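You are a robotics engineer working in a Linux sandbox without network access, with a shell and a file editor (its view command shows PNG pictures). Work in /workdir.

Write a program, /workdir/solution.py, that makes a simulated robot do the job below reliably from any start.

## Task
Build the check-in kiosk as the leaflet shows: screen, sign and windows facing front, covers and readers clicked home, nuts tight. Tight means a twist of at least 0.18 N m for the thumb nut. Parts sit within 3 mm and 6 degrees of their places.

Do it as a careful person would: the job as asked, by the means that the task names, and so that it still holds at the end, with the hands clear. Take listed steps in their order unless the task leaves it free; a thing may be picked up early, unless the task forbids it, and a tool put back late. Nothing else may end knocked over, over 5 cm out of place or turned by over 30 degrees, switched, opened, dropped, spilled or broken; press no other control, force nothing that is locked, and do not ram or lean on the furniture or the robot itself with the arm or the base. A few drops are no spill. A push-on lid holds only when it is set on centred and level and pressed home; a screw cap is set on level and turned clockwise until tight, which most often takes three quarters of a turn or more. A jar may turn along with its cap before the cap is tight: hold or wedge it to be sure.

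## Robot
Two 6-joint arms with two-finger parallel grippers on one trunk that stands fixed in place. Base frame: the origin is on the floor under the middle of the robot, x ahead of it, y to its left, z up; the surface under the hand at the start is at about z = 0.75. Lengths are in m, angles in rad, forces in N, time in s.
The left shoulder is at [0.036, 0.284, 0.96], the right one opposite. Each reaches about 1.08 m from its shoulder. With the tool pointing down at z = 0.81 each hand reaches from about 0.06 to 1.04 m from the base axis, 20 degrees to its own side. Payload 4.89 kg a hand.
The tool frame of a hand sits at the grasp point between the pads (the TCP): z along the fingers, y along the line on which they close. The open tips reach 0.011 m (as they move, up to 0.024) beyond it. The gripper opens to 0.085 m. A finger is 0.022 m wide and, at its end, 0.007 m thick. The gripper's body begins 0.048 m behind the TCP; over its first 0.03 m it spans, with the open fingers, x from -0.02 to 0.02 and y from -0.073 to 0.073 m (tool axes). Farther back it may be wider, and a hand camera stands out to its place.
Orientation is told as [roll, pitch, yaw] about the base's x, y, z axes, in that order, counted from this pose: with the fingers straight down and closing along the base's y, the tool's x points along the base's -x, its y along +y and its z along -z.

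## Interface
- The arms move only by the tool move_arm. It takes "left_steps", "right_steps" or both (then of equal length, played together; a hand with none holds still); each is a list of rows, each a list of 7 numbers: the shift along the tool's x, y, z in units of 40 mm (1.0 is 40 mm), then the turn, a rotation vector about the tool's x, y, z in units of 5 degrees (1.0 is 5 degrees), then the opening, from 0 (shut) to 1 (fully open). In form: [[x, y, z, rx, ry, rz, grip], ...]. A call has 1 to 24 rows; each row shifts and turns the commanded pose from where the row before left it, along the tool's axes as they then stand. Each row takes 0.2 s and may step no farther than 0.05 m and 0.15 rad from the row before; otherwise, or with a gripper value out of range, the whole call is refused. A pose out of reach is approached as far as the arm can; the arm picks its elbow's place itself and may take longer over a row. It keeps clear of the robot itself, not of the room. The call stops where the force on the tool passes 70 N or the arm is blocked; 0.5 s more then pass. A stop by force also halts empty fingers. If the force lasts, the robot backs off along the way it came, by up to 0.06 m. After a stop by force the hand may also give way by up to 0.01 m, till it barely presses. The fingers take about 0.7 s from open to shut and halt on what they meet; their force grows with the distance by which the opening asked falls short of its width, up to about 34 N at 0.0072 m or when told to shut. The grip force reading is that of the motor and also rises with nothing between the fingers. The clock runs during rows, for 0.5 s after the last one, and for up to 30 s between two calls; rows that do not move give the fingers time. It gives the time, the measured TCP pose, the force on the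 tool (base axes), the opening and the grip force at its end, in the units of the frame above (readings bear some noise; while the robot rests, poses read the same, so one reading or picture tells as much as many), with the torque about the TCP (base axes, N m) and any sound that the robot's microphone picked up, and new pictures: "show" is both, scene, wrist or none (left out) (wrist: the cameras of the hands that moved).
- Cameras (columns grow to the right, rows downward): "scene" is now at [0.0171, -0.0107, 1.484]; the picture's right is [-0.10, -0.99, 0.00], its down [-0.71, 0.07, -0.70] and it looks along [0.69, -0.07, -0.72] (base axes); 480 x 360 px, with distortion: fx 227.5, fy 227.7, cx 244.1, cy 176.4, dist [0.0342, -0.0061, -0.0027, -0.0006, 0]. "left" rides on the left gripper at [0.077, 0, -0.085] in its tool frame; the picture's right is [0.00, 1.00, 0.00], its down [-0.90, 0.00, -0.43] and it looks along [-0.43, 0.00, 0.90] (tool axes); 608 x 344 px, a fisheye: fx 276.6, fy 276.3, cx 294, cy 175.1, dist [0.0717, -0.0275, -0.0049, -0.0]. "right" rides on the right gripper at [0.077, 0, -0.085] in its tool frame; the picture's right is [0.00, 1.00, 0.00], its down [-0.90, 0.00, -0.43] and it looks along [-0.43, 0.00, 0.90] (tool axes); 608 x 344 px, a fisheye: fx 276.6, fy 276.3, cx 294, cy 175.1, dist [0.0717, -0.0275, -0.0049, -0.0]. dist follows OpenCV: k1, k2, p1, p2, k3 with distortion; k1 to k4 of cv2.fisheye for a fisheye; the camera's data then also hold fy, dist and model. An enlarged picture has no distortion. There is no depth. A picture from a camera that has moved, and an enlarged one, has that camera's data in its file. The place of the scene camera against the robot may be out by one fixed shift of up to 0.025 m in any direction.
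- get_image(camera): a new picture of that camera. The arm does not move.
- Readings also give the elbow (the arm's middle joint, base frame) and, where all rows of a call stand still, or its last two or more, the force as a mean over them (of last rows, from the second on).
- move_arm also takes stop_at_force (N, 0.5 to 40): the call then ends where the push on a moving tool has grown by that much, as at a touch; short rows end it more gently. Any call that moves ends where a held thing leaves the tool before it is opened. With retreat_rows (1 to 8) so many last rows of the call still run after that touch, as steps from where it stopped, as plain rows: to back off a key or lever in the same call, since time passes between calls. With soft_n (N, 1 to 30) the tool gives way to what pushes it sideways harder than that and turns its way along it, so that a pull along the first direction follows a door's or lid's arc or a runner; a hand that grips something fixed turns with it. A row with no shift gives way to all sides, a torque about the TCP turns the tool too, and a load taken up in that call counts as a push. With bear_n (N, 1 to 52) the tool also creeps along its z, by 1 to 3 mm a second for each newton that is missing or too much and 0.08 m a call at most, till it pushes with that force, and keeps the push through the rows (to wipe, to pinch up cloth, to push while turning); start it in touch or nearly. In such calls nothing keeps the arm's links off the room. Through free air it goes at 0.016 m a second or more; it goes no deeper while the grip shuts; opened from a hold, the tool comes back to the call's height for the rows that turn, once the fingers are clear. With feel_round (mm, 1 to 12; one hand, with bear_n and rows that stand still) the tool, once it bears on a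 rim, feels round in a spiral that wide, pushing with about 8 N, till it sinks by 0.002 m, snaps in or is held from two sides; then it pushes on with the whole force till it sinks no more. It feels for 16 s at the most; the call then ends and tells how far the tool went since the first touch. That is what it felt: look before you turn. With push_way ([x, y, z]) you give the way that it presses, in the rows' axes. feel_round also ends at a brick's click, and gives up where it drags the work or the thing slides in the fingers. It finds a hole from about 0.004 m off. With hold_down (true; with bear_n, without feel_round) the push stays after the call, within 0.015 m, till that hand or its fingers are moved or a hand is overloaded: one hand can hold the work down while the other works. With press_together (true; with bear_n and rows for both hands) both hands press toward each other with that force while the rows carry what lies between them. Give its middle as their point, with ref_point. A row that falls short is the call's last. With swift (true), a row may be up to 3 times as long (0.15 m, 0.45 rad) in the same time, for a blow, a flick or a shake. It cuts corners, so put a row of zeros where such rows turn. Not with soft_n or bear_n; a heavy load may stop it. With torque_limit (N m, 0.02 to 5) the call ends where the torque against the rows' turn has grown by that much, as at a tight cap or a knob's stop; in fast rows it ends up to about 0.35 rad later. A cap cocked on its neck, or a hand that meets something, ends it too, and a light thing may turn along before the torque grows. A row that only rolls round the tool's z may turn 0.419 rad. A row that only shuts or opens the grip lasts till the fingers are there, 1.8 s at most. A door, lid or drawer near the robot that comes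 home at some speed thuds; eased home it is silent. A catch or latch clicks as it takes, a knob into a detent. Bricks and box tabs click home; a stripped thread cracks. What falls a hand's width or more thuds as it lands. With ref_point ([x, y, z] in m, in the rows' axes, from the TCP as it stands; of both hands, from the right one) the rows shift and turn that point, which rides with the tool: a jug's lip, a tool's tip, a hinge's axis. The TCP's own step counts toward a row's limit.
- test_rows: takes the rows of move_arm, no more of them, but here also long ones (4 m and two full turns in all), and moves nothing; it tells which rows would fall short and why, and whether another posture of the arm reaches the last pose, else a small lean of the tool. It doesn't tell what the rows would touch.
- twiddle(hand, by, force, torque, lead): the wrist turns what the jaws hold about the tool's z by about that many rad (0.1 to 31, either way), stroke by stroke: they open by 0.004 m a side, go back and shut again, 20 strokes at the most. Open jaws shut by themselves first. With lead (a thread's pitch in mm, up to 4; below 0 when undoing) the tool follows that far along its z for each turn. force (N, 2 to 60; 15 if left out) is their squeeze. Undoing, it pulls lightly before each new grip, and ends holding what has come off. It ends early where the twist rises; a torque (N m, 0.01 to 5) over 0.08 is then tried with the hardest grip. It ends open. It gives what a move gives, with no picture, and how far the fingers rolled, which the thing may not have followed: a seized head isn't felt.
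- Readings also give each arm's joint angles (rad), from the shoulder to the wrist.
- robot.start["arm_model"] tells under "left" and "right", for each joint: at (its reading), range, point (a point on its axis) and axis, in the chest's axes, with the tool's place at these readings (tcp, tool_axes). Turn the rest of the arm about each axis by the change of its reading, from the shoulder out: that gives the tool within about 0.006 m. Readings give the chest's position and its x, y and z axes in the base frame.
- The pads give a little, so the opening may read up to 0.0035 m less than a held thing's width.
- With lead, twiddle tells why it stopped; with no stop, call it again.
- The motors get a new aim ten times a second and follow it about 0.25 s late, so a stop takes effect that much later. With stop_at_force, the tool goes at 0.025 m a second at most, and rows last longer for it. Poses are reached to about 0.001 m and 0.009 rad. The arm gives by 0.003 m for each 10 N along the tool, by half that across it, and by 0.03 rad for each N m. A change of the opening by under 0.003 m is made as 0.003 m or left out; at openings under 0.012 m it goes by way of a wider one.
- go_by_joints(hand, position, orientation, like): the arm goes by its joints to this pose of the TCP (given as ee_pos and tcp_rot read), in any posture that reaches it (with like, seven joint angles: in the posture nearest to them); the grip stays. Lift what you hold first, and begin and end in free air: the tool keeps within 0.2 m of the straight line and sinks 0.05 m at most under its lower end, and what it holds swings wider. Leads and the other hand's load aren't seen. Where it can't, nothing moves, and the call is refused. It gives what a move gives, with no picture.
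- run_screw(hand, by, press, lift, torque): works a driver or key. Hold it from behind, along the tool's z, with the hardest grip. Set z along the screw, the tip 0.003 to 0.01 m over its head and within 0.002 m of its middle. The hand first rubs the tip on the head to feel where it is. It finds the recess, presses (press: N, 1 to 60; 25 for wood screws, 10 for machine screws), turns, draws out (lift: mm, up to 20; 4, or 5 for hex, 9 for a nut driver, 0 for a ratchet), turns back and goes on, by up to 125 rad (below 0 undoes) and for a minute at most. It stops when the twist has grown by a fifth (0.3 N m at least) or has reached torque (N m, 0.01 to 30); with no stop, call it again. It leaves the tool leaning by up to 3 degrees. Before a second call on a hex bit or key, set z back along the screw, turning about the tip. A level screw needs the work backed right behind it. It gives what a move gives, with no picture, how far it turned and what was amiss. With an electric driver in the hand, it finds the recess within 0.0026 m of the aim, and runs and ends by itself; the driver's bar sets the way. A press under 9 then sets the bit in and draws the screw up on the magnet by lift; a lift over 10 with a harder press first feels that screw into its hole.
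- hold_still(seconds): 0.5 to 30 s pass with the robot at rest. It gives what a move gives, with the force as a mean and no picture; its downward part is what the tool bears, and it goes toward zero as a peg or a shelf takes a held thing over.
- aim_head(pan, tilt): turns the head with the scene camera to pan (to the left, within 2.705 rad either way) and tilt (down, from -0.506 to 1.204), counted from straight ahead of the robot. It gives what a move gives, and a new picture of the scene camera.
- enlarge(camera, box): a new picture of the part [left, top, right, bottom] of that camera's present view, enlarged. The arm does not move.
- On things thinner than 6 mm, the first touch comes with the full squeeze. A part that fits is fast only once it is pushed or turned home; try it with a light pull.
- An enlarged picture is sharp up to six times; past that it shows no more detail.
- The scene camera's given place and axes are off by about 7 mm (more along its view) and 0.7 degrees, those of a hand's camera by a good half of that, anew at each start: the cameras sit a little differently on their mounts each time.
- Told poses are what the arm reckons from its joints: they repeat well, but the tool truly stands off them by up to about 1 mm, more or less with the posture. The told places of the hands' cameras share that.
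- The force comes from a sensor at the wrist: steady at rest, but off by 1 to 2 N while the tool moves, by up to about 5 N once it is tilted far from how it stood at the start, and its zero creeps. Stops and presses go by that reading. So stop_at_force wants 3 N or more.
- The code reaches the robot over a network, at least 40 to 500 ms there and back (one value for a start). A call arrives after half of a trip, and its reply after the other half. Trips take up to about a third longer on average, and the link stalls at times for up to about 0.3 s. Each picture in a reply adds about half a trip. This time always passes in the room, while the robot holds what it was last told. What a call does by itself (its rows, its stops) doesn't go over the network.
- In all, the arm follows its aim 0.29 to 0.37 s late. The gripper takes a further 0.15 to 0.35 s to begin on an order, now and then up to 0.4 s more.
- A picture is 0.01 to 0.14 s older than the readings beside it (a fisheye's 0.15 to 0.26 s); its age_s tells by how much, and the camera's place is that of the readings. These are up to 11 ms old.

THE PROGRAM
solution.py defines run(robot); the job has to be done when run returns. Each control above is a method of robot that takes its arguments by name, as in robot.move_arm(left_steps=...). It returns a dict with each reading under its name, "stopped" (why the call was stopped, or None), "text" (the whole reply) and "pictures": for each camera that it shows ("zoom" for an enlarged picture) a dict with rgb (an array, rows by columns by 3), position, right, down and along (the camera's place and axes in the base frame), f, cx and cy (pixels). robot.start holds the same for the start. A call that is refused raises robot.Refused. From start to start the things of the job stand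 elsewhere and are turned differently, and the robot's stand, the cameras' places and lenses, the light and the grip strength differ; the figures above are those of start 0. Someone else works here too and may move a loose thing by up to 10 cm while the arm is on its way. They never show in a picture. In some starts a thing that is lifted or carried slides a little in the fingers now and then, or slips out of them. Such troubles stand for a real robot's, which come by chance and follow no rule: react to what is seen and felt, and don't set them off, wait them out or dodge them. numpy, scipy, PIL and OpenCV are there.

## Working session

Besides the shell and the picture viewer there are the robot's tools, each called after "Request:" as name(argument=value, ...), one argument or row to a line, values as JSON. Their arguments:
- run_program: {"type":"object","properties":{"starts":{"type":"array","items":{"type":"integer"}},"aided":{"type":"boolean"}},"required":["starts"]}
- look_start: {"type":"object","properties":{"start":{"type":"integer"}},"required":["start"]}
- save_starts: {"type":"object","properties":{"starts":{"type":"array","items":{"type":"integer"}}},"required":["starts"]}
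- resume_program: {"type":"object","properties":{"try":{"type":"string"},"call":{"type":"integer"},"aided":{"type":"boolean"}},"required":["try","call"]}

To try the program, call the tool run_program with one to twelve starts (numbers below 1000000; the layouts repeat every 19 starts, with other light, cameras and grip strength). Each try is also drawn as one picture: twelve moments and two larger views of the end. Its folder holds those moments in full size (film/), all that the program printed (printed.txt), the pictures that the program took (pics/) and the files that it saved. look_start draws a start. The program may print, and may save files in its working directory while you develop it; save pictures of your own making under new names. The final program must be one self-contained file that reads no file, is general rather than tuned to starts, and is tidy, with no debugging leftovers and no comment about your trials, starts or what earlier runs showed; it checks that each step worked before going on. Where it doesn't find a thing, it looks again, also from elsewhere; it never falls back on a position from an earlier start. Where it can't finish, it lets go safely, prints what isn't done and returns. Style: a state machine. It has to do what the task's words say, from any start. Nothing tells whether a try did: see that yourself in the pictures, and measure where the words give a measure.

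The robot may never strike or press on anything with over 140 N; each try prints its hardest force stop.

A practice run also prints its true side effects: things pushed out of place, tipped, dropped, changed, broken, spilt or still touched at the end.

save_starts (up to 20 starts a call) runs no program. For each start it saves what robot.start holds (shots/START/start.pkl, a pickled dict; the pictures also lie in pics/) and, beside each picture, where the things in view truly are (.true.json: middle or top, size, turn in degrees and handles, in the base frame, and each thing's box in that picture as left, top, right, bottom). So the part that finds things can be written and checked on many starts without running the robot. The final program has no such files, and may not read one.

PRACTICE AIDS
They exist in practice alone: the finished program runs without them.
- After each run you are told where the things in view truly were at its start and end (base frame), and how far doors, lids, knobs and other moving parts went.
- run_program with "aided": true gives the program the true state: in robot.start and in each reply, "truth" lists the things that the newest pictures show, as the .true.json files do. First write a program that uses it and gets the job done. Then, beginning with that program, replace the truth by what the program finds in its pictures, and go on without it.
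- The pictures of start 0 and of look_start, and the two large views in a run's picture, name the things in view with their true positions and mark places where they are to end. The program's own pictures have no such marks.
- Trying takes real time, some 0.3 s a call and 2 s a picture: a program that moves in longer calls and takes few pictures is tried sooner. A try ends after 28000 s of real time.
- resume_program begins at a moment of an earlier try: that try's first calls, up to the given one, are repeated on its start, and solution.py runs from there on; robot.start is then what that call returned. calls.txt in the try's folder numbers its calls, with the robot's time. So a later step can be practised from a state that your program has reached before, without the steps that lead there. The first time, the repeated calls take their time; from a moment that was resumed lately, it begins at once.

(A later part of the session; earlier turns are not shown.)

View /workdir/v/a.png

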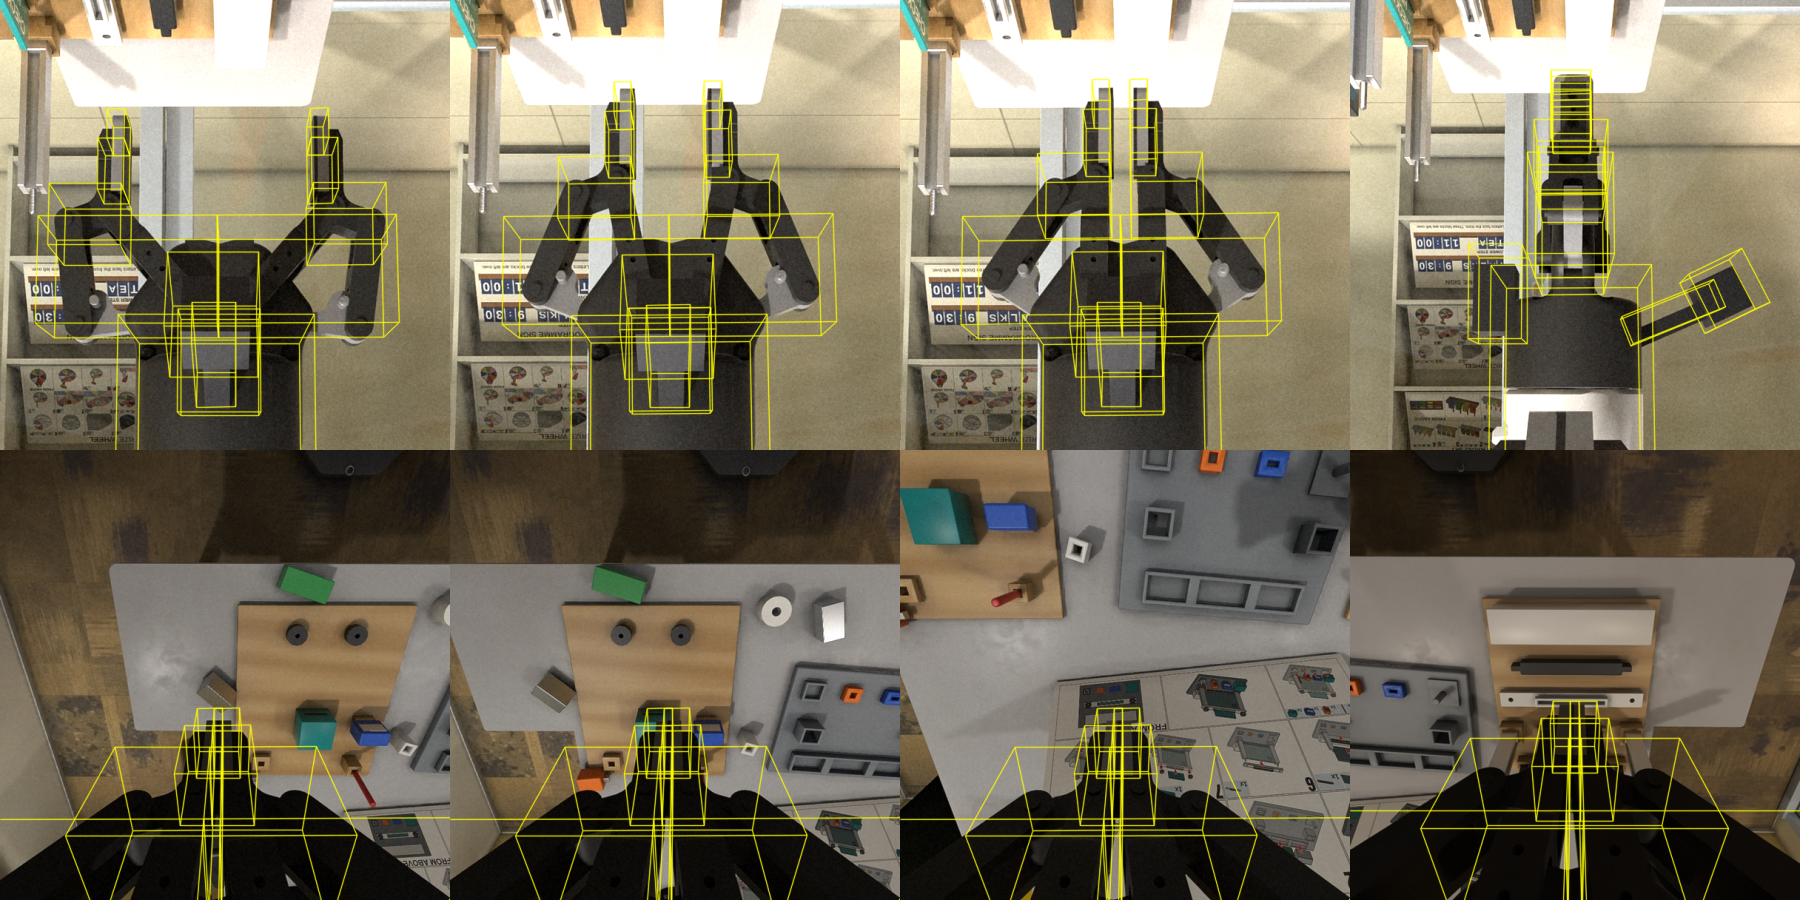

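```bash
cd /workdir && ls && wc -l src/* dev/* && cat src/a_geom.py
```

```text
dev
mont.py
pics
runs
shots
solution.py
src
start0
v
  231 src/a_geom.py
  103 src/c_vision.py
  161 src/d_arm.py
   15 dev/e1.py
   32 dev/e2.py
   36 dev/e3.py
   80 dev/exp_lib.py
   25 dev/lib.py
   23 dev/m1.py
   14 dev/m2.py
   16 dev/m3.py
   79 dev/meas.py
   25 dev/models0.py
    2 dev/mounts1.pkl
   26 dev/tools.py
  868 total
"""Builds the check-in kiosk from its leaflet.

The parts are found and followed by fitting their edge models to enlarged hand-camera
pictures. A planner picks a grasp that is free at both ends of each move, and lays a part
down in between where it has to be turned over. A state machine takes each part through
look, grasp, carry, fit and check.
"""
import itertools

import cv2
import numpy as np
from scipy.spatial.transform import Rotation

# ---------------------------------------------------------------- geometry

X, Y, Z = np.eye(3)
MM = 1e-3
TABLE = 0.75
BOARD = 0.009
FINGERS_DOWN = np.diag([-1.0, 1.0, -1.0])
inv = np.linalg.inv
norm = np.linalg.norm


def rot(vector):
    return Rotation.from_rotvec(vector).as_matrix()


def rotvec(matrix):
    return Rotation.from_matrix(matrix).as_rotvec()


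def unit(v):
    v = np.asarray(v, float)
    return v / np.maximum(norm(v, axis=-1, keepdims=True), 1e-12)


def pose(place=(0, 0, 0), axes=np.eye(3)):
    T = np.eye(4)
    T[:3, :3], T[:3, 3] = axes, place
    return T


def turned(axis, degrees):
    return pose(axes=rot(axis * np.radians(degrees)))


def shifted(T, by):
    return pose(T[:3, 3] + by, T[:3, :3])


def apply(T, points):
    return np.asarray(points, float) @ T[:3, :3].T + T[:3, 3]


def heading(T):
    return np.arctan2(T[1, 0], T[0, 0])


def angle(a, b):
    return np.arctan2(norm(np.cross(a, b)), a @ b)


def swing(a, b):
    """Rotation vector of the shortest turn from direction a to direction b."""
    return unit(np.cross(a, b)) * angle(a, b)


def gap(A, B):
    """Distance and angle between two poses."""
    return norm(A[:3, 3] - B[:3, 3]), norm(rotvec(A[:3, :3].T @ B[:3, :3]))


class Boxes:
    """A set of oriented boxes."""

    def __init__(self, mid=(), half=(), axes=None):
        self.mid = np.reshape(mid, (-1, 3)).astype(float)
        self.half = np.reshape(half, (-1, 3)).astype(float)
        self.axes = np.tile(np.eye(3), (len(self.mid), 1, 1)) if axes is None else axes

    def __len__(self):
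        return len(self.mid)

    def __getitem__(self, which):
        return Boxes(self.mid[which], self.half[which], self.axes[which].reshape(-1, 3, 3))

    def __add__(self, other):
        return Boxes(np.r_[self.mid, other.mid], np.r_[self.half, other.half],
                     np.r_[self.axes, other.axes])

    def at(self, T):
        return Boxes(apply(T, self.mid), self.half, T[:3, :3] @ self.axes)

    def corners(self):
        signs = np.array(list(itertools.product((-1, 1), repeat=3)))
        reach = np.einsum("bij,bcj->bci", self.axes, self.half[:, None] * signs)
        return (self.mid[:, None] + reach).reshape(-1, 3)

    def depth(self, points):
        """How far each point lies inside each box (below zero: outside)."""
        local = np.einsum("bji,pbj->pbi", self.axes, points[:, None] - self.mid)
        return (self.half - np.abs(local)).min(2)

    def hide(self, points, eye):
        """For each point and box, whether the box lies between the point and the eye."""
        start = np.einsum("bji,bj->bi", self.axes, eye - self.mid)
        ray = ((points - eye) @ self.axes).transpose(1, 0, 2)
        ray[np.abs(ray) < 1e-9] = 1e-9
        half = self.half - 0.4 * MM
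        a, b = (-half - start) / ray, (half - start) / ray
        enter, leave = np.minimum(a, b).max(2), np.maximum(a, b).min(2)
        return (enter < leave) & (enter < 1) & (leave > 0)

    def clearance(self, other, far=0.03):
        """Smallest gap to the other boxes by separating axes (below zero: they overlap)."""
        apart = other.mid[None] - self.mid[:, None]
        span, other_span = (np.einsum("bij,bj->bi", np.abs(s.axes), s.half) for s in (self, other))
        i, j = np.nonzero((np.abs(apart) - span[:, None] - other_span).max(2) < far)
        if not len(i):
            return far
        A, B = self.axes[i].transpose(0, 2, 1), other.axes[j].transpose(0, 2, 1)
        ways = np.concatenate([A, B, np.cross(A[:, :, None], B[:, None]).reshape(-1, 9, 3)], 1)
        length = norm(ways, axis=2)
        gaps = (np.abs(ways @ apart[i, j][..., None])
                - np.abs(ways @ self.axes[i]) @ self.half[i][..., None]
                - np.abs(ways @ other.axes[j]) @ other.half[j][..., None])[..., 0]
        gaps = np.where(length > 0.01, gaps / np.maximum(length, 0.01), -1.0)
        return min(far, gaps.max(1).min())


class Shape:
    """A thing's solids and the edges that a camera sees of it, written in millimetres.

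    Each edge sample holds the centre of its rounding, its direction, the normals of the two
    faces that meet there, the rounding's radius and the solid that it belongs to.
    """

    def __init__(self, spacing=4.0):
        self.spacing = spacing
        self.solids = Boxes()
        self.samples = np.zeros((0, 14))

    def _add(self, centre, along, first, second, radius):
        centre = np.atleast_2d(centre)
        columns = [np.broadcast_to(v, centre.shape) for v in (centre * MM, along, first, second)]
        extra = np.tile([radius * MM, len(self.solids) - 1], (len(centre), 1))
        self.samples = np.r_[self.samples, np.hstack(columns + [extra])]

    def _spread(self, length):
        count = max(2, round(length / self.spacing))
        return ((np.arange(count) + 0.5) / count - 0.5)[:, None] * (length - min(2, length / 3))

    def _solid(self, wide, deep, z, at):
        half = np.array([wide, deep, z[1] - z[0]]) / 2
        mid = np.array([*at, (z[0] + z[1]) / 2])
        self.solids += Boxes(mid * MM, half * MM)
        return mid, half

    def block(self, wide, deep, z, at=(0, 0), bevel=0.6):
        mid, half = self._solid(wide, deep, z, at)
        for k, a, b in itertools.product(range(3), (-1, 1), (-1, 1)):
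            first, second = a * np.eye(3)[k - 1], b * np.eye(3)[k - 2]
            centre = mid + (first + second) * (half - bevel)
            along = np.eye(3)[k]
            self._add(centre + self._spread(2 * half[k]) * along, along, first, second, bevel)
        return self

    def rod(self, across, z, at=(0, 0), bevel=0.0):
        mid, half = self._solid(across, across, z, at)
        for way in (Z, -Z):
            self._add(mid + self._spread(2 * half[2]) * Z, way, 0 * Z, 0 * Z, across / 2)
            out = self._spokes(across)
            centre = mid + way * (half[2] - bevel) + out * (across / 2 - bevel)
            self._add(centre, np.cross(Z, out), way, out, bevel)
        return self

    def _spokes(self, across):
        count = max(12, round(np.pi * across / self.spacing))
        turn = np.arange(count) * 2 * np.pi / count
        return np.c_[np.cos(turn), np.sin(turn), 0 * turn]

    def square(self, wide, deep, at, facing=Z):
        """A window, or the rim of a hole, on the last solid."""
        across = np.cross(facing, X)
        for way, other, length, width in ((X, across, wide, deep), (across, X, deep, wide)):
            for side in (-0.5, 0.5):
                centre = at + side * width * other + self._spread(length) * way
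                self._add(centre, way, facing, facing, 0)
        return self

    def circle(self, across, at, facing=Z):
        out = self._spokes(across)
        self._add(at + out * across / 2, np.cross(Z, out), facing, facing, 0)
        return self

    def done(self):
        """Drops the edges that are buried in, or flush with, another solid."""
        centre, _, first, second, radius, owner = self._columns()
        others = np.arange(len(self.solids)) != owner[:, None]
        corner = centre + (first + second) * radius[:, None]
        covered = [((self.solids.depth(corner + (a * first + b * second) * 0.1 * MM) > 0)
                    & others).any(1) for a, b in ((1, 1), (1, -1), (-1, 1))]
        free = (covered[0] == (covered[1] | covered[2])) & ~(covered[1] & covered[2])
        self.samples = self.samples[free]
        corners = self.solids.corners()
        self.low, self.high = corners.min(0), corners.max(0)
        self.mid, self.size = (self.low + self.high) / 2, self.high - self.low
        return self

    def _columns(self):
        s = self.samples
        return s[:, 0:3], s[:, 3:6], s[:, 6:9], s[:, 9:12], s[:, 12], s[:, 13].astype(int)

    def outline(self, eye):
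        """Points and directions of the edges seen from the eye, all in the thing's own frame."""
        centre, along, first, second, radius, owner = self._columns()
        view = unit(eye - centre)
        a, b = (first * view).sum(1), (second * view).sum(1)
        bulge = first + second
        side = unit(np.cross(along, view))
        side[(side * bulge).sum(1) < 0] *= -1
        points = centre + radius[:, None] * np.where(((a > 0) & (b > 0))[:, None], unit(bulge), side)
        seen = ((np.maximum(a, b) > 0.2) | ~bulge.any(1)) & (np.abs((along * view).sum(1)) < 0.96)
        index = np.flatnonzero(seen)
        if len(self.solids) > 1:
            probe = points[index] + bulge[index] * radius[index, None] * 0.4
            hidden = self.solids.hide(probe, eye)
            hidden[np.arange(len(index)), owner[index]] = False
            index = index[~hidden.any(1)]
        return points[index], along[index], index
```

```bash
cd /workdir && cat src/c_vision.py src/d_arm.py
```

```text
# ---------------------------------------------------------------- edge fitting

def camera_pose(picture):
    u, _, vt = np.linalg.svd(np.array([picture["right"], picture["down"], picture["along"]]).T)
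    return pose(picture["position"], u @ vt)


def sample(image, u, v):
    return cv2.remap(image, u.astype(np.float32), v.astype(np.float32), cv2.INTER_LINEAR,
                     borderMode=cv2.BORDER_REPLICATE)


class View:
    """An enlarged picture, with where it was taken from and what stood in front of it."""

    def __init__(self, picture, told, mount, fingers):
        self.rgb = np.ascontiguousarray(picture["rgb"], np.uint8)
        self.f, self.centre = picture["f"], np.array([picture["cx"], picture["cy"]]) - PIXEL_MIDDLE
        self.told, self.mount, self.fingers = told, mount, fingers
        self.size = np.array(self.rgb.shape[1::-1])
        self._soft = {}

    @property
    def pose(self):
        return self.told @ self.mount

    def soft(self, blur):
        """The picture's logarithm, blurred by about so many pixels."""
        level = int(np.clip(np.round(np.log2(max(blur, 0.1) / 0.8)), 0, 3))
        if level not in self._soft:
            image = np.log(self.rgb.astype(np.float32) + 30)
            self._soft[level] = cv2.GaussianBlur(image, (0, 0), 0.8 * 2 ** level)
        return self._soft[level]

    def forget(self):
        self._soft = {}

    def project(self, points):
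        T = self.pose
        local = (points - T[:3, 3]) @ T[:3, :3]
        depth = np.maximum(local[..., 2], 1e-3)
        return self.f * local[..., :2] / depth[..., None] + self.centre, depth

    def shows(self, points, others=None):
        pixels, _ = self.project(points)
        seen = ((pixels > 4) & (pixels < self.size - 5)).all(1)
        blockers = self.fingers if others is None else self.fingers + others
        if len(blockers) and seen.any():
            seen[seen] = ~blockers.hide(points[seen], self.pose[:3, 3]).any(1)
        return seen

    def trace(self, points, along, reach):
        """Looks across each model edge for the picture's edge.

        Gives the edge's normal in the picture, the found edge's place along that normal, and
        its strength from 0 to 1.
        """
        pixels, depth = self.project(points)
        way = unit(self.project(points + along * MM)[0] - pixels)
        normal = way[:, ::-1] * (1, -1)
        step = max(reach * self.f / np.median(depth) / 9, 0.6)
        ticks = np.arange(-11, 12)
        stretch = max(step, min(3.0, 0.6 * MM * self.f / np.median(depth)), 1.2)
        grid = (pixels[:, None, None] + normal[:, None, None] * (ticks * step)[:, None, None]
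                + way[:, None, None] * (np.arange(-2, 3) * stretch)[:, None])
        grid = grid.reshape(len(points), -1, 2)
        patch = sample(self.soft(0.8 * step), grid[..., 0], grid[..., 1]).reshape(-1, len(ticks), 5, 3)
        slope = patch[:, 2:] - patch[:, :-2]
        mean = slope.mean(2)
        slant = norm(slope[:, :, 3:].mean(2) - slope[:, :, :2].mean(2), axis=2)
        rise = norm(mean, axis=2)
        peak = (rise[:, 1:-1] >= rise[:, :-2]) & (rise[:, 1:-1] > rise[:, 2:])
        clean = np.maximum(rise - 0.5 * slant, 0)[:, 1:-1] ** 2
        strength = peak * clean / (clean + FAINT ** 2)
        nearness = np.exp(-0.5 * (ticks[2:-2] / 6.0) ** 2)
        best = (strength * (0.15 + rise[:, 1:-1]) ** 0.5 * nearness).argmax(1)
        rows = np.arange(len(points))
        a, b, c = (rise[rows, best + k] for k in range(3))
        offset = ticks[2:-2][best] + np.clip(0.5 * (a - c) / np.minimum(a - 2 * b + c, -1e-9), -1, 1)
        return normal, (normal * pixels).sum(1) + offset * step, strength[rows, best]

    def misses(self, points, normal, found):
        """How far, in metres, the found edges lie off the points, and which way that is."""
        pixels, depth = self.project(points)
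        flat = (pixels - self.centre) / self.f
        way = np.c_[normal, -(normal * flat).sum(1)] @ self.pose[:3, :3].T
        return (found - (normal * pixels).sum(1)) * depth / self.f, way


PIXEL_MIDDLE = 0.5
FAINT = 0.04


def match(shape, T, view, reach, others=None):
    """The shape's edges at pose T paired with the edges of one view."""
    points, along, index = shape.outline(apply(inv(T), view.pose[:3, 3]))
    seen = view.shows(apply(T, points), others)
    if seen.sum() < 3:
        return None
    points, along = points[seen], along[seen]
    return (points, *view.trace(apply(T, points), along @ T[:3, :3].T, reach), index[seen])


# ---------------------------------------------------------------- the arms

CAMERA = pose([0.077, 0, -0.085], np.array([[0, -0.9018, -0.4322], [1, 0, 0], [0, -0.4322, 0.9018]]))
FULL_OPEN = 0.085
UPPER_ARM, FOREARM, WRIST_SIDE, WRIST_LINK, HAND = 0.425, 0.392, 0.134, 0.1, 0.242
ROLL_LIMIT = 2.98


def tip_reach(width):
    """How far the fingertips stand beyond the TCP at this opening."""
    return np.sqrt(0.0575 ** 2 - (width / 2 - 0.0055) ** 2) - 0.033


def finger_boxes(width):
    half, tip = width / 2, tip_reach(width)
    rows = [((0, half + 0.004, tip - 0.007), (0.011, 0.004, 0.007)),
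            ((0, half + 0.006, tip - 0.026), (0.011, 0.006, 0.012)),
            ((0, half + 0.016, tip - 0.052), (0.019, 0.016, 0.014)),
            ((0, 0.034 + half / 8, -0.066), (0.02, 0.034 + half / 8, 0.024))]
    mids = np.array([m for m, _ in rows])
    return Boxes(np.r_[mids, mids * (1, -1, 1)], [h for _, h in rows] * 2)


def bar(start, end, radius, side):
    along = unit(end - start)
    side = unit(side - along * (side @ along))
    return Boxes((start + end) / 2, (radius, radius, norm(end - start) / 2),
                 np.c_[side, np.cross(along, side), along][None])


HAND_BOXES = (Boxes([(0, 0, -0.17), (-0.04, 0, -0.1)], [(0.04, 0.04, 0.08), (0.014, 0.02, 0.025)])
              + Boxes((0, 0, -0.015), (0.016, 0.016, 0.016)).at(CAMERA)
              + bar(np.array([0.03, 0, -0.12]), np.array([0.08, 0, -0.1]), 0.008, Y))


def hand_boxes(width):
    return finger_boxes(width) + HAND_BOXES


class Arm:
    """One arm: its kinematics, its latest readings and its camera."""

    def __init__(self, robot, side):
        self.robot, self.side = robot, side
        self.mirror = np.array([1.0, 1.0 if side == "right" else -1.0, 1.0])
        first_joint = robot.start["arm_model"][side]["point"][0]
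        self.shoulder = np.add(robot.start["chest position"], first_joint)
        self.lens = robot.start["pictures"][side]
        self.mount = CAMERA.copy()
        self.grip = 1.0
        self.other = None
        self.read(robot.start)

    def read(self, reply):
        turn = Rotation.from_euler("xyz", reply[self.side + "_tcp_rot"]).as_matrix()
        self.tool = pose(reply[self.side + "_ee_pos"], turn @ FINGERS_DOWN)
        self.force = np.array(reply[self.side + "_ft_force"])
        self.moment = np.array(reply[self.side + "_moment"])
        self.width = reply[self.side + "_grip_width"]

    def joints(self, T):
        """The elbow-up posture for a tool pose, or None where there is none."""
        x, z = T[:3, 0] * self.mirror, T[:3, 2] * self.mirror
        wrist = (T[:3, 3] - self.shoulder) * self.mirror - HAND * z
        out = np.hypot(wrist[0], wrist[1])
        if out < 0.25:
            return None
        pan = np.arctan2(wrist[1], wrist[0]) - np.arcsin(WRIST_SIDE / out)
        ahead, side = np.array([np.cos(pan), np.sin(pan), 0]), np.array([-np.sin(pan), np.cos(pan), 0])
        link = unit(np.cross(z, side))
        end = wrist - WRIST_LINK * link - WRIST_SIDE * side
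        stretch = norm(end)
        if not 0.25 < stretch < UPPER_ARM + FOREARM - 0.006 or abs(z @ side) > 0.93:
            return None
        bend = np.arccos((UPPER_ARM ** 2 + stretch ** 2 - FOREARM ** 2) / (2 * UPPER_ARM * stretch))
        rise = np.arctan2(end[2], end @ ahead) + bend
        elbow = UPPER_ARM * (np.cos(rise) * ahead + np.sin(rise) * Z)
        roll = np.arctan2(-x @ np.cross(z, link), -x @ link) * self.mirror[1]
        points = np.array([elbow, end, wrist]) * self.mirror + self.shoulder
        return dict(roll=roll, stretch=stretch, points=points, side=side * self.mirror,
                    link=link * self.mirror)

    def reaches(self, T):
        joints = self.joints(T)
        return joints is not None and abs(joints["roll"]) < ROLL_LIMIT

    def link_boxes(self, T):
        joints = self.joints(T)
        if joints is None:
            return Boxes()
        (elbow, end, wrist), side, link = joints["points"], joints["side"], joints["link"]
        return (bar(self.shoulder + 0.138 * side, elbow + 0.138 * side, 0.06, side)
                + bar(elbow - 0.06 * side, elbow + 0.2 * side, 0.06, Z)
                + bar(elbow, end, 0.048, side)
                + bar(end - 0.06 * side, end + 0.1 * side, 0.042, link)
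                + bar(wrist - 0.16 * link, wrist, 0.042, side)
                + bar(wrist - 0.06 * T[:3, 2], wrist + 0.05 * T[:3, 2], 0.042, link))

    def body(self, T=None, width=None):
        T = self.tool if T is None else T
        return hand_boxes(self.width if width is None else width).at(T) + self.link_boxes(T)

    def line(self, A, B, step=0.045):
        """Poses from A to B, rolling the way round that the wrist's range allows."""
        lean = swing(A[:3, 2], B[:3, 2])
        twist = rotvec((rot(lean) @ A[:3, :3]).T @ B[:3, :3])[2]
        first, last = self.joints(A), self.joints(B)
        if first and last:
            twist += 2 * np.pi * np.round((last["roll"] - first["roll"] - twist) / (2 * np.pi))
        way = B[:3, 3] - A[:3, 3]
        count = int(np.ceil(max(norm(way) / step, np.hypot(norm(lean), twist) / 0.135, 1)))
        return [pose(A[:3, 3] + way * s, rot(lean * s) @ A[:3, :3] @ rot(Z * twist * s))
                for s in np.arange(1, count + 1) / count]

    def call(self, name, **arguments):
        reply = getattr(self.robot, name)(**arguments)
        self.read(reply)
        self.other.read(reply)
        return reply

    def play(self, path, **options):
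        """Runs through the poses, from where the tool now is; ends early at a stop."""
        rows = []
        for A, B in zip([self.tool] + path, path):
            step = inv(A) @ B
            row = [*step[:3, 3] / 0.04, *np.degrees(rotvec(step[:3, :3])) / 5, self.grip]
            rows.append([round(float(v), 5) for v in row])
        for start in range(0, len(rows), 24):
            reply = self.call("move_arm", **{self.side + "_steps": rows[start:start + 24]}, **options)
            if reply["stopped"]:
                break
        return reply

    def go(self, *poses, step=0.045, rest=2, **options):
        path = []
        for A, B in zip((self.tool,) + poses, poses):
            path += self.line(A, B, step)
        return self.play(path + [path[-1]] * rest, **options)

    def aim(self, target, distance, yaw, lean, above=0.15):
        """The tool pose whose camera sees the target along a ray leaning from straight down."""
        ray = CAMERA[:3, :3] @ (0, -np.sin(above), np.cos(above))
        axes = rot(Z * yaw) @ FINGERS_DOWN @ rot(Y * (np.arctan2(-ray[0], ray[2]) - lean))
        return pose(target - axes @ (ray * distance + CAMERA[:3, 3]), axes)

    def look(self, target, radius):
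        """An enlarged picture of the ball round the target."""
        local = apply(inv(self.tool @ self.mount), target)
        off = angle(local, Z)
        bent = off * (1 + sum(k * off ** (2 * i + 2) for i, k in enumerate(self.lens["dist"][:4])))
        middle = np.array([self.lens["cx"], self.lens["cy"]]) + self.lens["f"] * bent * unit(local[:2])
        size = np.array(self.lens["rgb"].shape[1::-1])
        half = np.clip(self.lens["f"] * np.arctan(radius / norm(local)), 40, size[1] / 2)
        middle = np.clip(middle, half, size - half)
        box = [int(v) for v in (*(middle - half), *(middle + half))]
        picture = self.robot.enlarge(camera=self.side, box=box)["pictures"]["zoom"]
        fingers = finger_boxes(self.width)
        fingers.half += 0.002
        return View(picture, self.tool, self.mount, fingers.at(self.tool) + self.other.body())
```

```bash
cd /workdir && cat dev/lib.py dev/tools.py dev/meas.py dev/m1.py dev/e3.py dev/models0.py
```

```text
import sys,pickle,glob,os,time; sys.path.insert(0,'/workdir/dev')
from tools import save,ortho
from collections import defaultdict
for f in sorted(glob.glob('/workdir/src/*.py')): exec(compile(open(f).read(),f,'exec'))
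np.set_printoptions(precision=2,suppress=True,linewidth=200)
def draw(v,items,gain=1.3,size=None):
    im=np.clip(v.rgb*gain,0,255).astype('u1')
    for k,(shape,T) in enumerate(items):
        pts,_,_=shape.outline(apply(inv(T),v.pose[:3,3]));P=apply(T,pts);P=P[v.shows(P)]
        for u in v.project(P)[0]: cv2.circle(im,tuple(np.round(u*8).astype(int)),9,[(0,255,0),(255,0,255),(0,255,255)][k%3],-1,cv2.LINE_AA,3)
    return im if size is None else cv2.resize(im,(size,size),interpolation=cv2.INTER_AREA)
def drawboxes(im,v,B,col=(255,255,0)):
    C=B.corners().reshape(-1,8,3)
    for c in C:
        u=v.project(c)[0]
        for i in range(8):
            for b in(1,2,4):
                if not i&b: cv2.line(im,tuple(np.round(u[i]).astype(int)),tuple(np.round(u[i|b]).astype(int)),col,1,cv2.LINE_AA)
    return im
def loadviews(f):
    d=pickle.load(open(f,'rb'));M={'left':CAMERA.copy(),'right':CAMERA.copy()};V=defaultdict(list)
    for p in d['views']:
        fb=finger_boxes(p['w']);fb.half+=.002
        v=View(p,p['tool'],M[p['side']],fb.at(p['tool']));v.p=p;v.side=p['side'];V[p['tag']].append(v)
    return V,M,d['truth']
import sys; sys.path.insert(0,'/workdir/dev')
from exp_lib import *
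def ortho(p,T,ex,ey,z,res=0.25,C=None,grid=10,gain=1.0):
    """picture of plane z (mm) of frame T over extents in mm"""
    C=campose(p) if C is None else C
    xs=np.arange(ex[0],ex[1],res);ys=np.arange(ey[1],ey[0],-res)
    gx,gy=np.meshgrid(xs,ys);P=np.stack([gx,gy,np.full_like(gx,z)],-1)/1000
    M=inv(C)@T;c=P@M[:3,:3].T+M[:3,3]
    u=p['cx']+p['f']*c[...,0]/c[...,2];v=p['cy']+p['f']*c[...,1]/c[...,2]
    im=cv2.remap(np.clip(p['rgb']*float(gain),0,255).astype(np.uint8),u.astype('f4'),v.astype('f4'),cv2.INTER_CUBIC)
    if grid:
        o=im.copy()
        for x in range(int(np.ceil(ex[0]/grid))*grid,int(ex[1]),grid):
            k=int((x-ex[0])/res);cv2.line(o,(k,0),(k,im.shape[0]),(255,255,0),1);cv2.putText(im,str(x),(k+1,10),0,.35,(255,255,0));cv2.putText(o,str(x),(k+1,10),0,.35,(255,255,0))
        for y in range(int(np.ceil(ey[0]/grid))*grid,int(ey[1]),grid):
            k=int((ey[1]-y)/res);cv2.line(o,(0,k),(im.shape[1],k),(255,255,0),1);cv2.putText(im,str(y),(0,k-1),0,.35,(255,255,0));cv2.putText(o,str(y),(0,k-1),0,.35,(255,255,0))
        im=cv2.addWeighted(im,.75,o,.25,0)
    return im
def save(name,ims,cols=None):
    if not isinstance(ims,list): ims=[ims]
    cols=cols or len(ims);h=max(i.shape[0] for i in ims);w=max(i.shape[1] for i in ims)
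    rows=-(-len(ims)//cols);W=np.zeros((h*rows,w*cols,3),np.uint8)
    for k,i in enumerate(ims):
        if i.ndim==2:i=np.dstack([i]*3)
        W[k//cols*h:k//cols*h+i.shape[0],k%cols*w:k%cols*w+i.shape[1]]=i
    cv2.imwrite('/workdir/v/'+name+'.png',W[...,::-1])
import sys; sys.path.insert(0,'/workdir/dev')
import pickle
from tools import save,ortho
from collections import defaultdict
for f in['src/a_geom.py','src/c_vision.py','dev/models0.py']: exec(open('/workdir/'+f).read())
np.set_printoptions(precision=2,suppress=True,linewidth=200)
NOM=pose([0.077,0,-0.0837],np.array([[0,-0.9018,-0.4322],[1,0,0],[0,-0.4322,0.9018]]))
def fingers(w):
    tip=0.011+np.sqrt(0.0575**2-(0.037-(0.085-w)/2)**2)-0.044
    return Boxes([[0,s*(w/2+0.007),tip-0.02] for s in(1,-1)]+[[0,s*(w/2+0.015),tip-0.05] for s in(1,-1)],[[0.0125,0.008,0.022]]*2+[[0.02,0.02,0.025]]*2)
def mk(p,mount,use='cam'):
    told=camera_pose(p) if use=='cam' else p['tool']@NOM
    v=View(p,told,mount,fingers(p['w']).at(p['tool']));v.p=p;return v
def draw(v,items,gain=1.3,reach=None):
    im=np.clip(v.rgb*gain,0,255).astype('u1')
    for shape,T in items:
        pts,_,_=shape.outline(apply(inv(T),v.pose[:3,3]));P=apply(T,pts);P=P[v.shows(P)]
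        for u in v.project(P)[0]: cv2.circle(im,tuple(np.round(u*8).astype(int)),10,(0,255,0),-1,cv2.LINE_AA,3)
    return im
def bundle(shape,T,views,reaches,mounts=(),dims=False,free=(1,1,1,0,0,1),perview=0,verbose=True,fscale=False,fix=()):
    """joint fit of the pose, the mounts, optionally the face places"""
    c,al,n1,n2,r,ow=shape._columns();corner=c+(n1+n2)*r[:,None]
    keys={}
    cols=np.full((len(c),3),-1)
    if dims:
      for i in range(len(c)):
        mark=(n1[i]==n2[i]).all() and n1[i].any()
        rod=not n1[i].any() or np.abs(al[i]).max()<0.9999 or (np.abs(n2[i]).max()<0.9999)
        for k in range(3):
            if abs(al[i,k])<0.01 and not rod: cols[i,k]=keys.setdefault((ow[i],'m' if mark else 'b','xyz'[k],round(corner[i,k]*1e3,2)),len(keys))
            elif rod and (k<2 or n1[i].any()): cols[i,k]=keys.setdefault((ow[i],'c' if mark else 'r','xyz'[k],round(corner[i,k]*1e3,2) if k==2 else 0),len(keys))
    nm=len(mounts);n=6+6*nm+len(keys)+1+6*len(views)*bool(perview);x=np.zeros(n)
    for reach in reaches:
        H=np.zeros((n,n));g=np.zeros(n);allr=[]
        for vi,v in enumerate(views):
            m=match(shape,T,v,reach*MM)
            if m is None: continue
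            pts,nrm,found,st,idx=m;P=apply(T,pts);e,way=v.misses(P,nrm,found)
            J=np.zeros((len(e),n));J[:,:3]=way;J[:,3:6]=np.cross(P-T[:3,3],way)
            C=v.pose
            Jc=np.c_[-way@C[:3,:3],-np.cross(P-C[:3,3],way)@C[:3,:3]]
            for k,M in enumerate(mounts):
                if v.mount is M: J[:,6+6*k:12+6*k]=Jc
            if dims:
                wl=way@T[:3,:3]
                for k in range(3):
                    ok=cols[idx,k]>=0;J[np.flatnonzero(ok),6+6*nm+cols[idx,k][ok]]=wl[ok,k]
            if fscale:
                px,dp=v.project(P);J[:,6+6*nm+len(keys)]=((px-v.centre)*nrm).sum(1)*dp/v.f
            if perview: o=7+6*nm+len(keys)+6*vi;J[:,o:o+6]=Jc
            w=st/(1+(e/(0.3*reach*MM))**2)**2/(0.3*MM)**2
            H+=J.T@(J*w[:,None]);g+=J.T@(w*e);allr.append((np.sqrt((w*e*e).sum()/w.sum())*1e3,(st*(abs(e)<0.5*MM)).mean()))
        pr=np.r_[np.where(np.array(free)>0,1.,1e14),np.tile([1/.01**2]*3+[1/.02**2]*3,nm),np.full(len(keys),1/(1*MM)**2),1.]
        for k,i in keys.items():
            if k[:3] in fix or k in fix: pr[6+6*nm+i]=1e14
        if perview: pr=np.r_[pr,np.tile([1/(perview*MM)**2]*3+[1/(perview*2e-3)**2]*3,len(views))*30];o=7+6*nm+len(keys);g[o:]-=pr[o:]*x[o:]
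        d=np.linalg.solve(H+np.diag(pr),g);x+=d
        T=pose(T[:3,3]+d[:3],rot(d[3:6])@T[:3,:3])
        for k,M in enumerate(mounts): M[:]=M@pose(d[6+6*k:9+6*k],rot(d[9+6*k:12+6*k]))
        if dims:
            for k in range(3):
                ok=cols[:,k]>=0;shape.samples[ok,k]+=d[6+6*nm+cols[ok,k]]
        for vi,v in enumerate(views):
            v.f*=1+d[6+6*nm+len(keys)]
            if perview: o=7+6*nm+len(keys)+6*vi;v.told=v.told@pose(d[o:o+3],rot(d[o+3:o+6]))
    if verbose:
        print('T',T[:3,3]*1e3,np.degrees(Rotation.from_matrix(T[:3,:3]).as_euler('xyz')),'rms,score',np.array(allr).mean(0),'f',x[6+6*nm+len(keys)].round(4))
        for M in mounts: print(' mount',M[:3,3]*1e3,np.degrees(rotvec(M[:3,:3])))
        if perview: print(x[7+6*nm+len(keys):].reshape(-1,6)*[1e3,1e3,1e3,57.3,57.3,57.3])
        if dims:
            out=defaultdict(list)
            for k,i in sorted(keys.items()):
                if H[6+6*nm+i,6+6*nm+i]>3/(0.3*MM)**2: out[k[:2]].append('%s %g>%.2f'%(k[2],k[3],k[3]+x[6+6*nm+i]*1e3))
            for k,v in out.items(): print('  ',int(k[0]),k[1],' | '.join(v))
    return T
def load(f):
    D=defaultdict(list)
    for p in pickle.load(open(f,'rb')): D[p['tag']].append(p)
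    return D
exec(open('/workdir/dev/meas.py').read())
D=load('runs/005_start1/pics.pkl')
use='tool'
def base_shape(h):
    s=Shape(5).block(260,200,(0,h),bevel=1.5)
    s.block(199.8,37.8,(h,h+12),(0,68.2),bevel=.8)
    for x,w in((-70,51.2),(0,63.2),(70,51.2)): s.square(w,29.2,(x,68.2,h+11))
    for x in(-92,92): s.block(32.4,30.4,(h,h+28),(x,0),bevel=.8).square(24.4,22.4,(x,0,h+27))
    s.block(43.8,43.8,(h,h+4.5),(-94,-66),bevel=.6).rod(10,(h+4.5,h+32),(-94,-66),bevel=.8)
    s.block(28.4,21.4,(h,h+11),(-22,-66),bevel=1).square(12.4,5.4,(-22,-66,h+10))
    s.block(23.4,23.4,(h,h+11),(42,-66),bevel=1).square(9.4,9.4,(42,-66,h+10))
    s.block(30.6,30.6,(h,h+10),(96,-66),bevel=.8).square(22.6,22.6,(96,-66,h+9))
    return s.done()
for h in(13,):
    MR,ML=pose([.0035,-.003,-.004]),pose([.006,.002,-.004],rot([-.005,-.018,0]))
    V=[mk(p,MR,use) for p in D['base']];W=[mk(p,ML,use) for p in D['lbase']]
    s=base_shape(h);T=pose([0.702,0.069,0.75],rot(Z*np.radians(-95)))
    T=bundle(s,T,V+W,[6,6,4,4,3,3,2,2,1.5,1.5],[MR,ML],free=(1,1,0,0,0,1),verbose=False)
    U=[mk(p,MR,use) for t in D if t.startswith('b_') for p in D[t]]
    T=bundle(s,T,V+W+U,[3,3,2,2,1.5,1.5,1,1],[MR,ML],free=(1,1,1,0,0,1))
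T=bundle(s,T,V+W+U,[3,3,2,2,2,1.5,1.5,1,1],[MR,ML],dims=True,free=(1,1,0,0,0,1),fix=[(0,'b','x'),(0,'b','y')])
pickle.dump((MR,ML),open('dev/mounts1.pkl','wb'))
T=bundle(s,T,V+W,[1.5,1,1],[MR,ML],free=(1,1,1,0,0,1),fscale=True)
import pickle
def run(robot):
    R=Arm(robot,'right');L=Arm(robot,'left');R.other=L;L.other=R
    truth=robot.start['truth'];B=np.array([t for t in truth if t['name']=='kiosk base'][0]['centre'])
    out={'truth':truth,'views':[]}
    def keep(tag,A,v): out['views'].append(dict(tag=tag,side=A.side,rgb=v.rgb,f=v.f,cx=v.centre[0]+.5,cy=v.centre[1]+.5,tool=A.tool,w=A.width,other=A.other.tool))
    park=lambda A:pose([0.42,-0.52*A.mirror[1],1.08],FINGERS_DOWN)
    R.grip=L.grip=0.0
    L.go(park(L))
    for A,ys in((R,(-0.47,-0.3,-0.13,0.02)),(L,(0.47,0.3,0.13))):
        for i,y in enumerate(ys):
            for x in (-0.26,-0.12,0.02)[::(-1)**i]:
                T=pose([B[0]+x+0.077,B[1]+y,1.05],FINGERS_DOWN)
                while not A.reaches(T): T=shifted(T,-0.01*unit((T[:3,3]-A.shoulder)*(1,1,0)))
                r=A.go(T)
                if r['stopped']: print(r['stopped'])
                keep('survey',A,A.look(apply(A.tool@CAMERA,(0,0,1)),9))
        for yaw,lean,d in[(0,.25,.36),(0,.75,.22),(1.4,.65,.33),(1.6,.15,.22),(-1.6,.15,.33),(-1.4,.65,.24),(2.5*A.mirror[1],.3,.28)]:
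            for k in range(8):
                T=A.aim(B+unit((A.shoulder-B)*(1,1,0))*0.02*k,d,yaw,lean)
                if A.reaches(T):break
            else: print('skip',A.side,yaw);continue
            up=shifted(A.tool,Z*max(0,1.02-A.tool[2,3]));up2=shifted(T,Z*max(0,1.02-T[2,3]))
            r=A.go(up,up2,T,rest=3)
            if r['stopped']: print(r['stopped'])
            keep('calib',A,A.look(B,0.15))
        A.go(shifted(A.tool,Z*0.06),park(A))
    if len(truth) and abs(B[0]-0.702)<1e-3 and B[1]>0:
        for g in(1,0.4,0.1):
            L.grip=g
            L.go(pose([0.55,0.12,1.0],rot(Z*np.pi/2)@FINGERS_DOWN),rest=8)
            R.go(R.aim(np.array([0.55,0.12,1.05]),0.4,np.pi/2,1.3))
            keep('hand',R,R.look(np.array([0.55,0.12,1.05]),0.1));out['views'][-1]['ow']=L.width
        L.go(pose([0.55,0.12,1.0],FINGERS_DOWN),rest=8)
        keep('hand',R,R.look(np.array([0.55,0.12,1.07]),0.12));out['views'][-1]['ow']=L.width
    pickle.dump(out,open('pics.pkl','wb'))
def base_shape():
    s=Shape(5).block(260,200,(0,12),bevel=1.5)
    s.block(201,38,(12,22),(0,68.7),bevel=1)
    for x,w in((-70.5,51.2),(0,63.2),(70.5,51.2)): s.square(w,29.2,(x,68.7,21))
    for x in(-91.5,91.5): s.block(32,30,(12,42),(x,0),bevel=1).square(24.5,22.5,(x,0,40.8))
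    s.block(44,44,(12,16),(-94,-66),bevel=.8).rod(10,(16,44),(-94,-66),bevel=.8)
    s.block(28.5,21.5,(12,23),(-22,-66),bevel=1).square(12.4,5.4,(-22,-66,21.8))
    s.block(23.5,23.5,(12,23),(42,-66),bevel=1).square(9.2,9.2,(42,-66,21.8))
    s.block(31,31,(12,20),(97,-66),bevel=1).square(23,23,(97,-66,19.5))
    return s.done()
S={}
S['post']=Shape(3).block(24,22,(0,150),bevel=.4).rod(6,(150,172),bevel=1).done()
S['sill']=Shape(3).block(146,20,(0,16),bevel=1).block(172,9,(0,16),bevel=1).done()
S['rail']=Shape(3).block(216,24,(0,12),bevel=.1).circle(8,(-91.5,0,12)).circle(8,(91.5,0,12)).block(108,15,(12,21),bevel=1).square(101,7,(0,0,20)).done()
S['sign']=Shape(3).block(100,6,(0,46)).done()
S['tablet']=Shape(3).block(172,9,(0,105),bevel=1).done()
S['cover']=Shape(3).block(207,45,(0,36)).done()
S['blue']=Shape(2).block(46,24,(0,34),bevel=2).square(34,16,(0,-12,20),-Y).done()
S['teal']=Shape(2).block(51,51,(0,40),bevel=.6).square(36,4,(0,-25.5,20),-Y).done()
S['nut']=Shape(2).rod(27.6,(0,15)).circle(6.5,(0,0,15)).done()
S['roll']=Shape(2).rod(38,(0,28)).circle(12,(0,0,28)).done()
S['block']=Shape(2).block(50,28,(0,30),bevel=.6).done()
S['holder']=Shape(2).block(22,22,(0,40),bevel=.6).square(11,11,(0,0,38)).done()
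S['stylus']=Shape(3).rod(9,(0,95),bevel=1).done()
S['orange']=Shape(2).block(30,28,(10,50),bevel=2).block(8,8,(0,10)).done()
```

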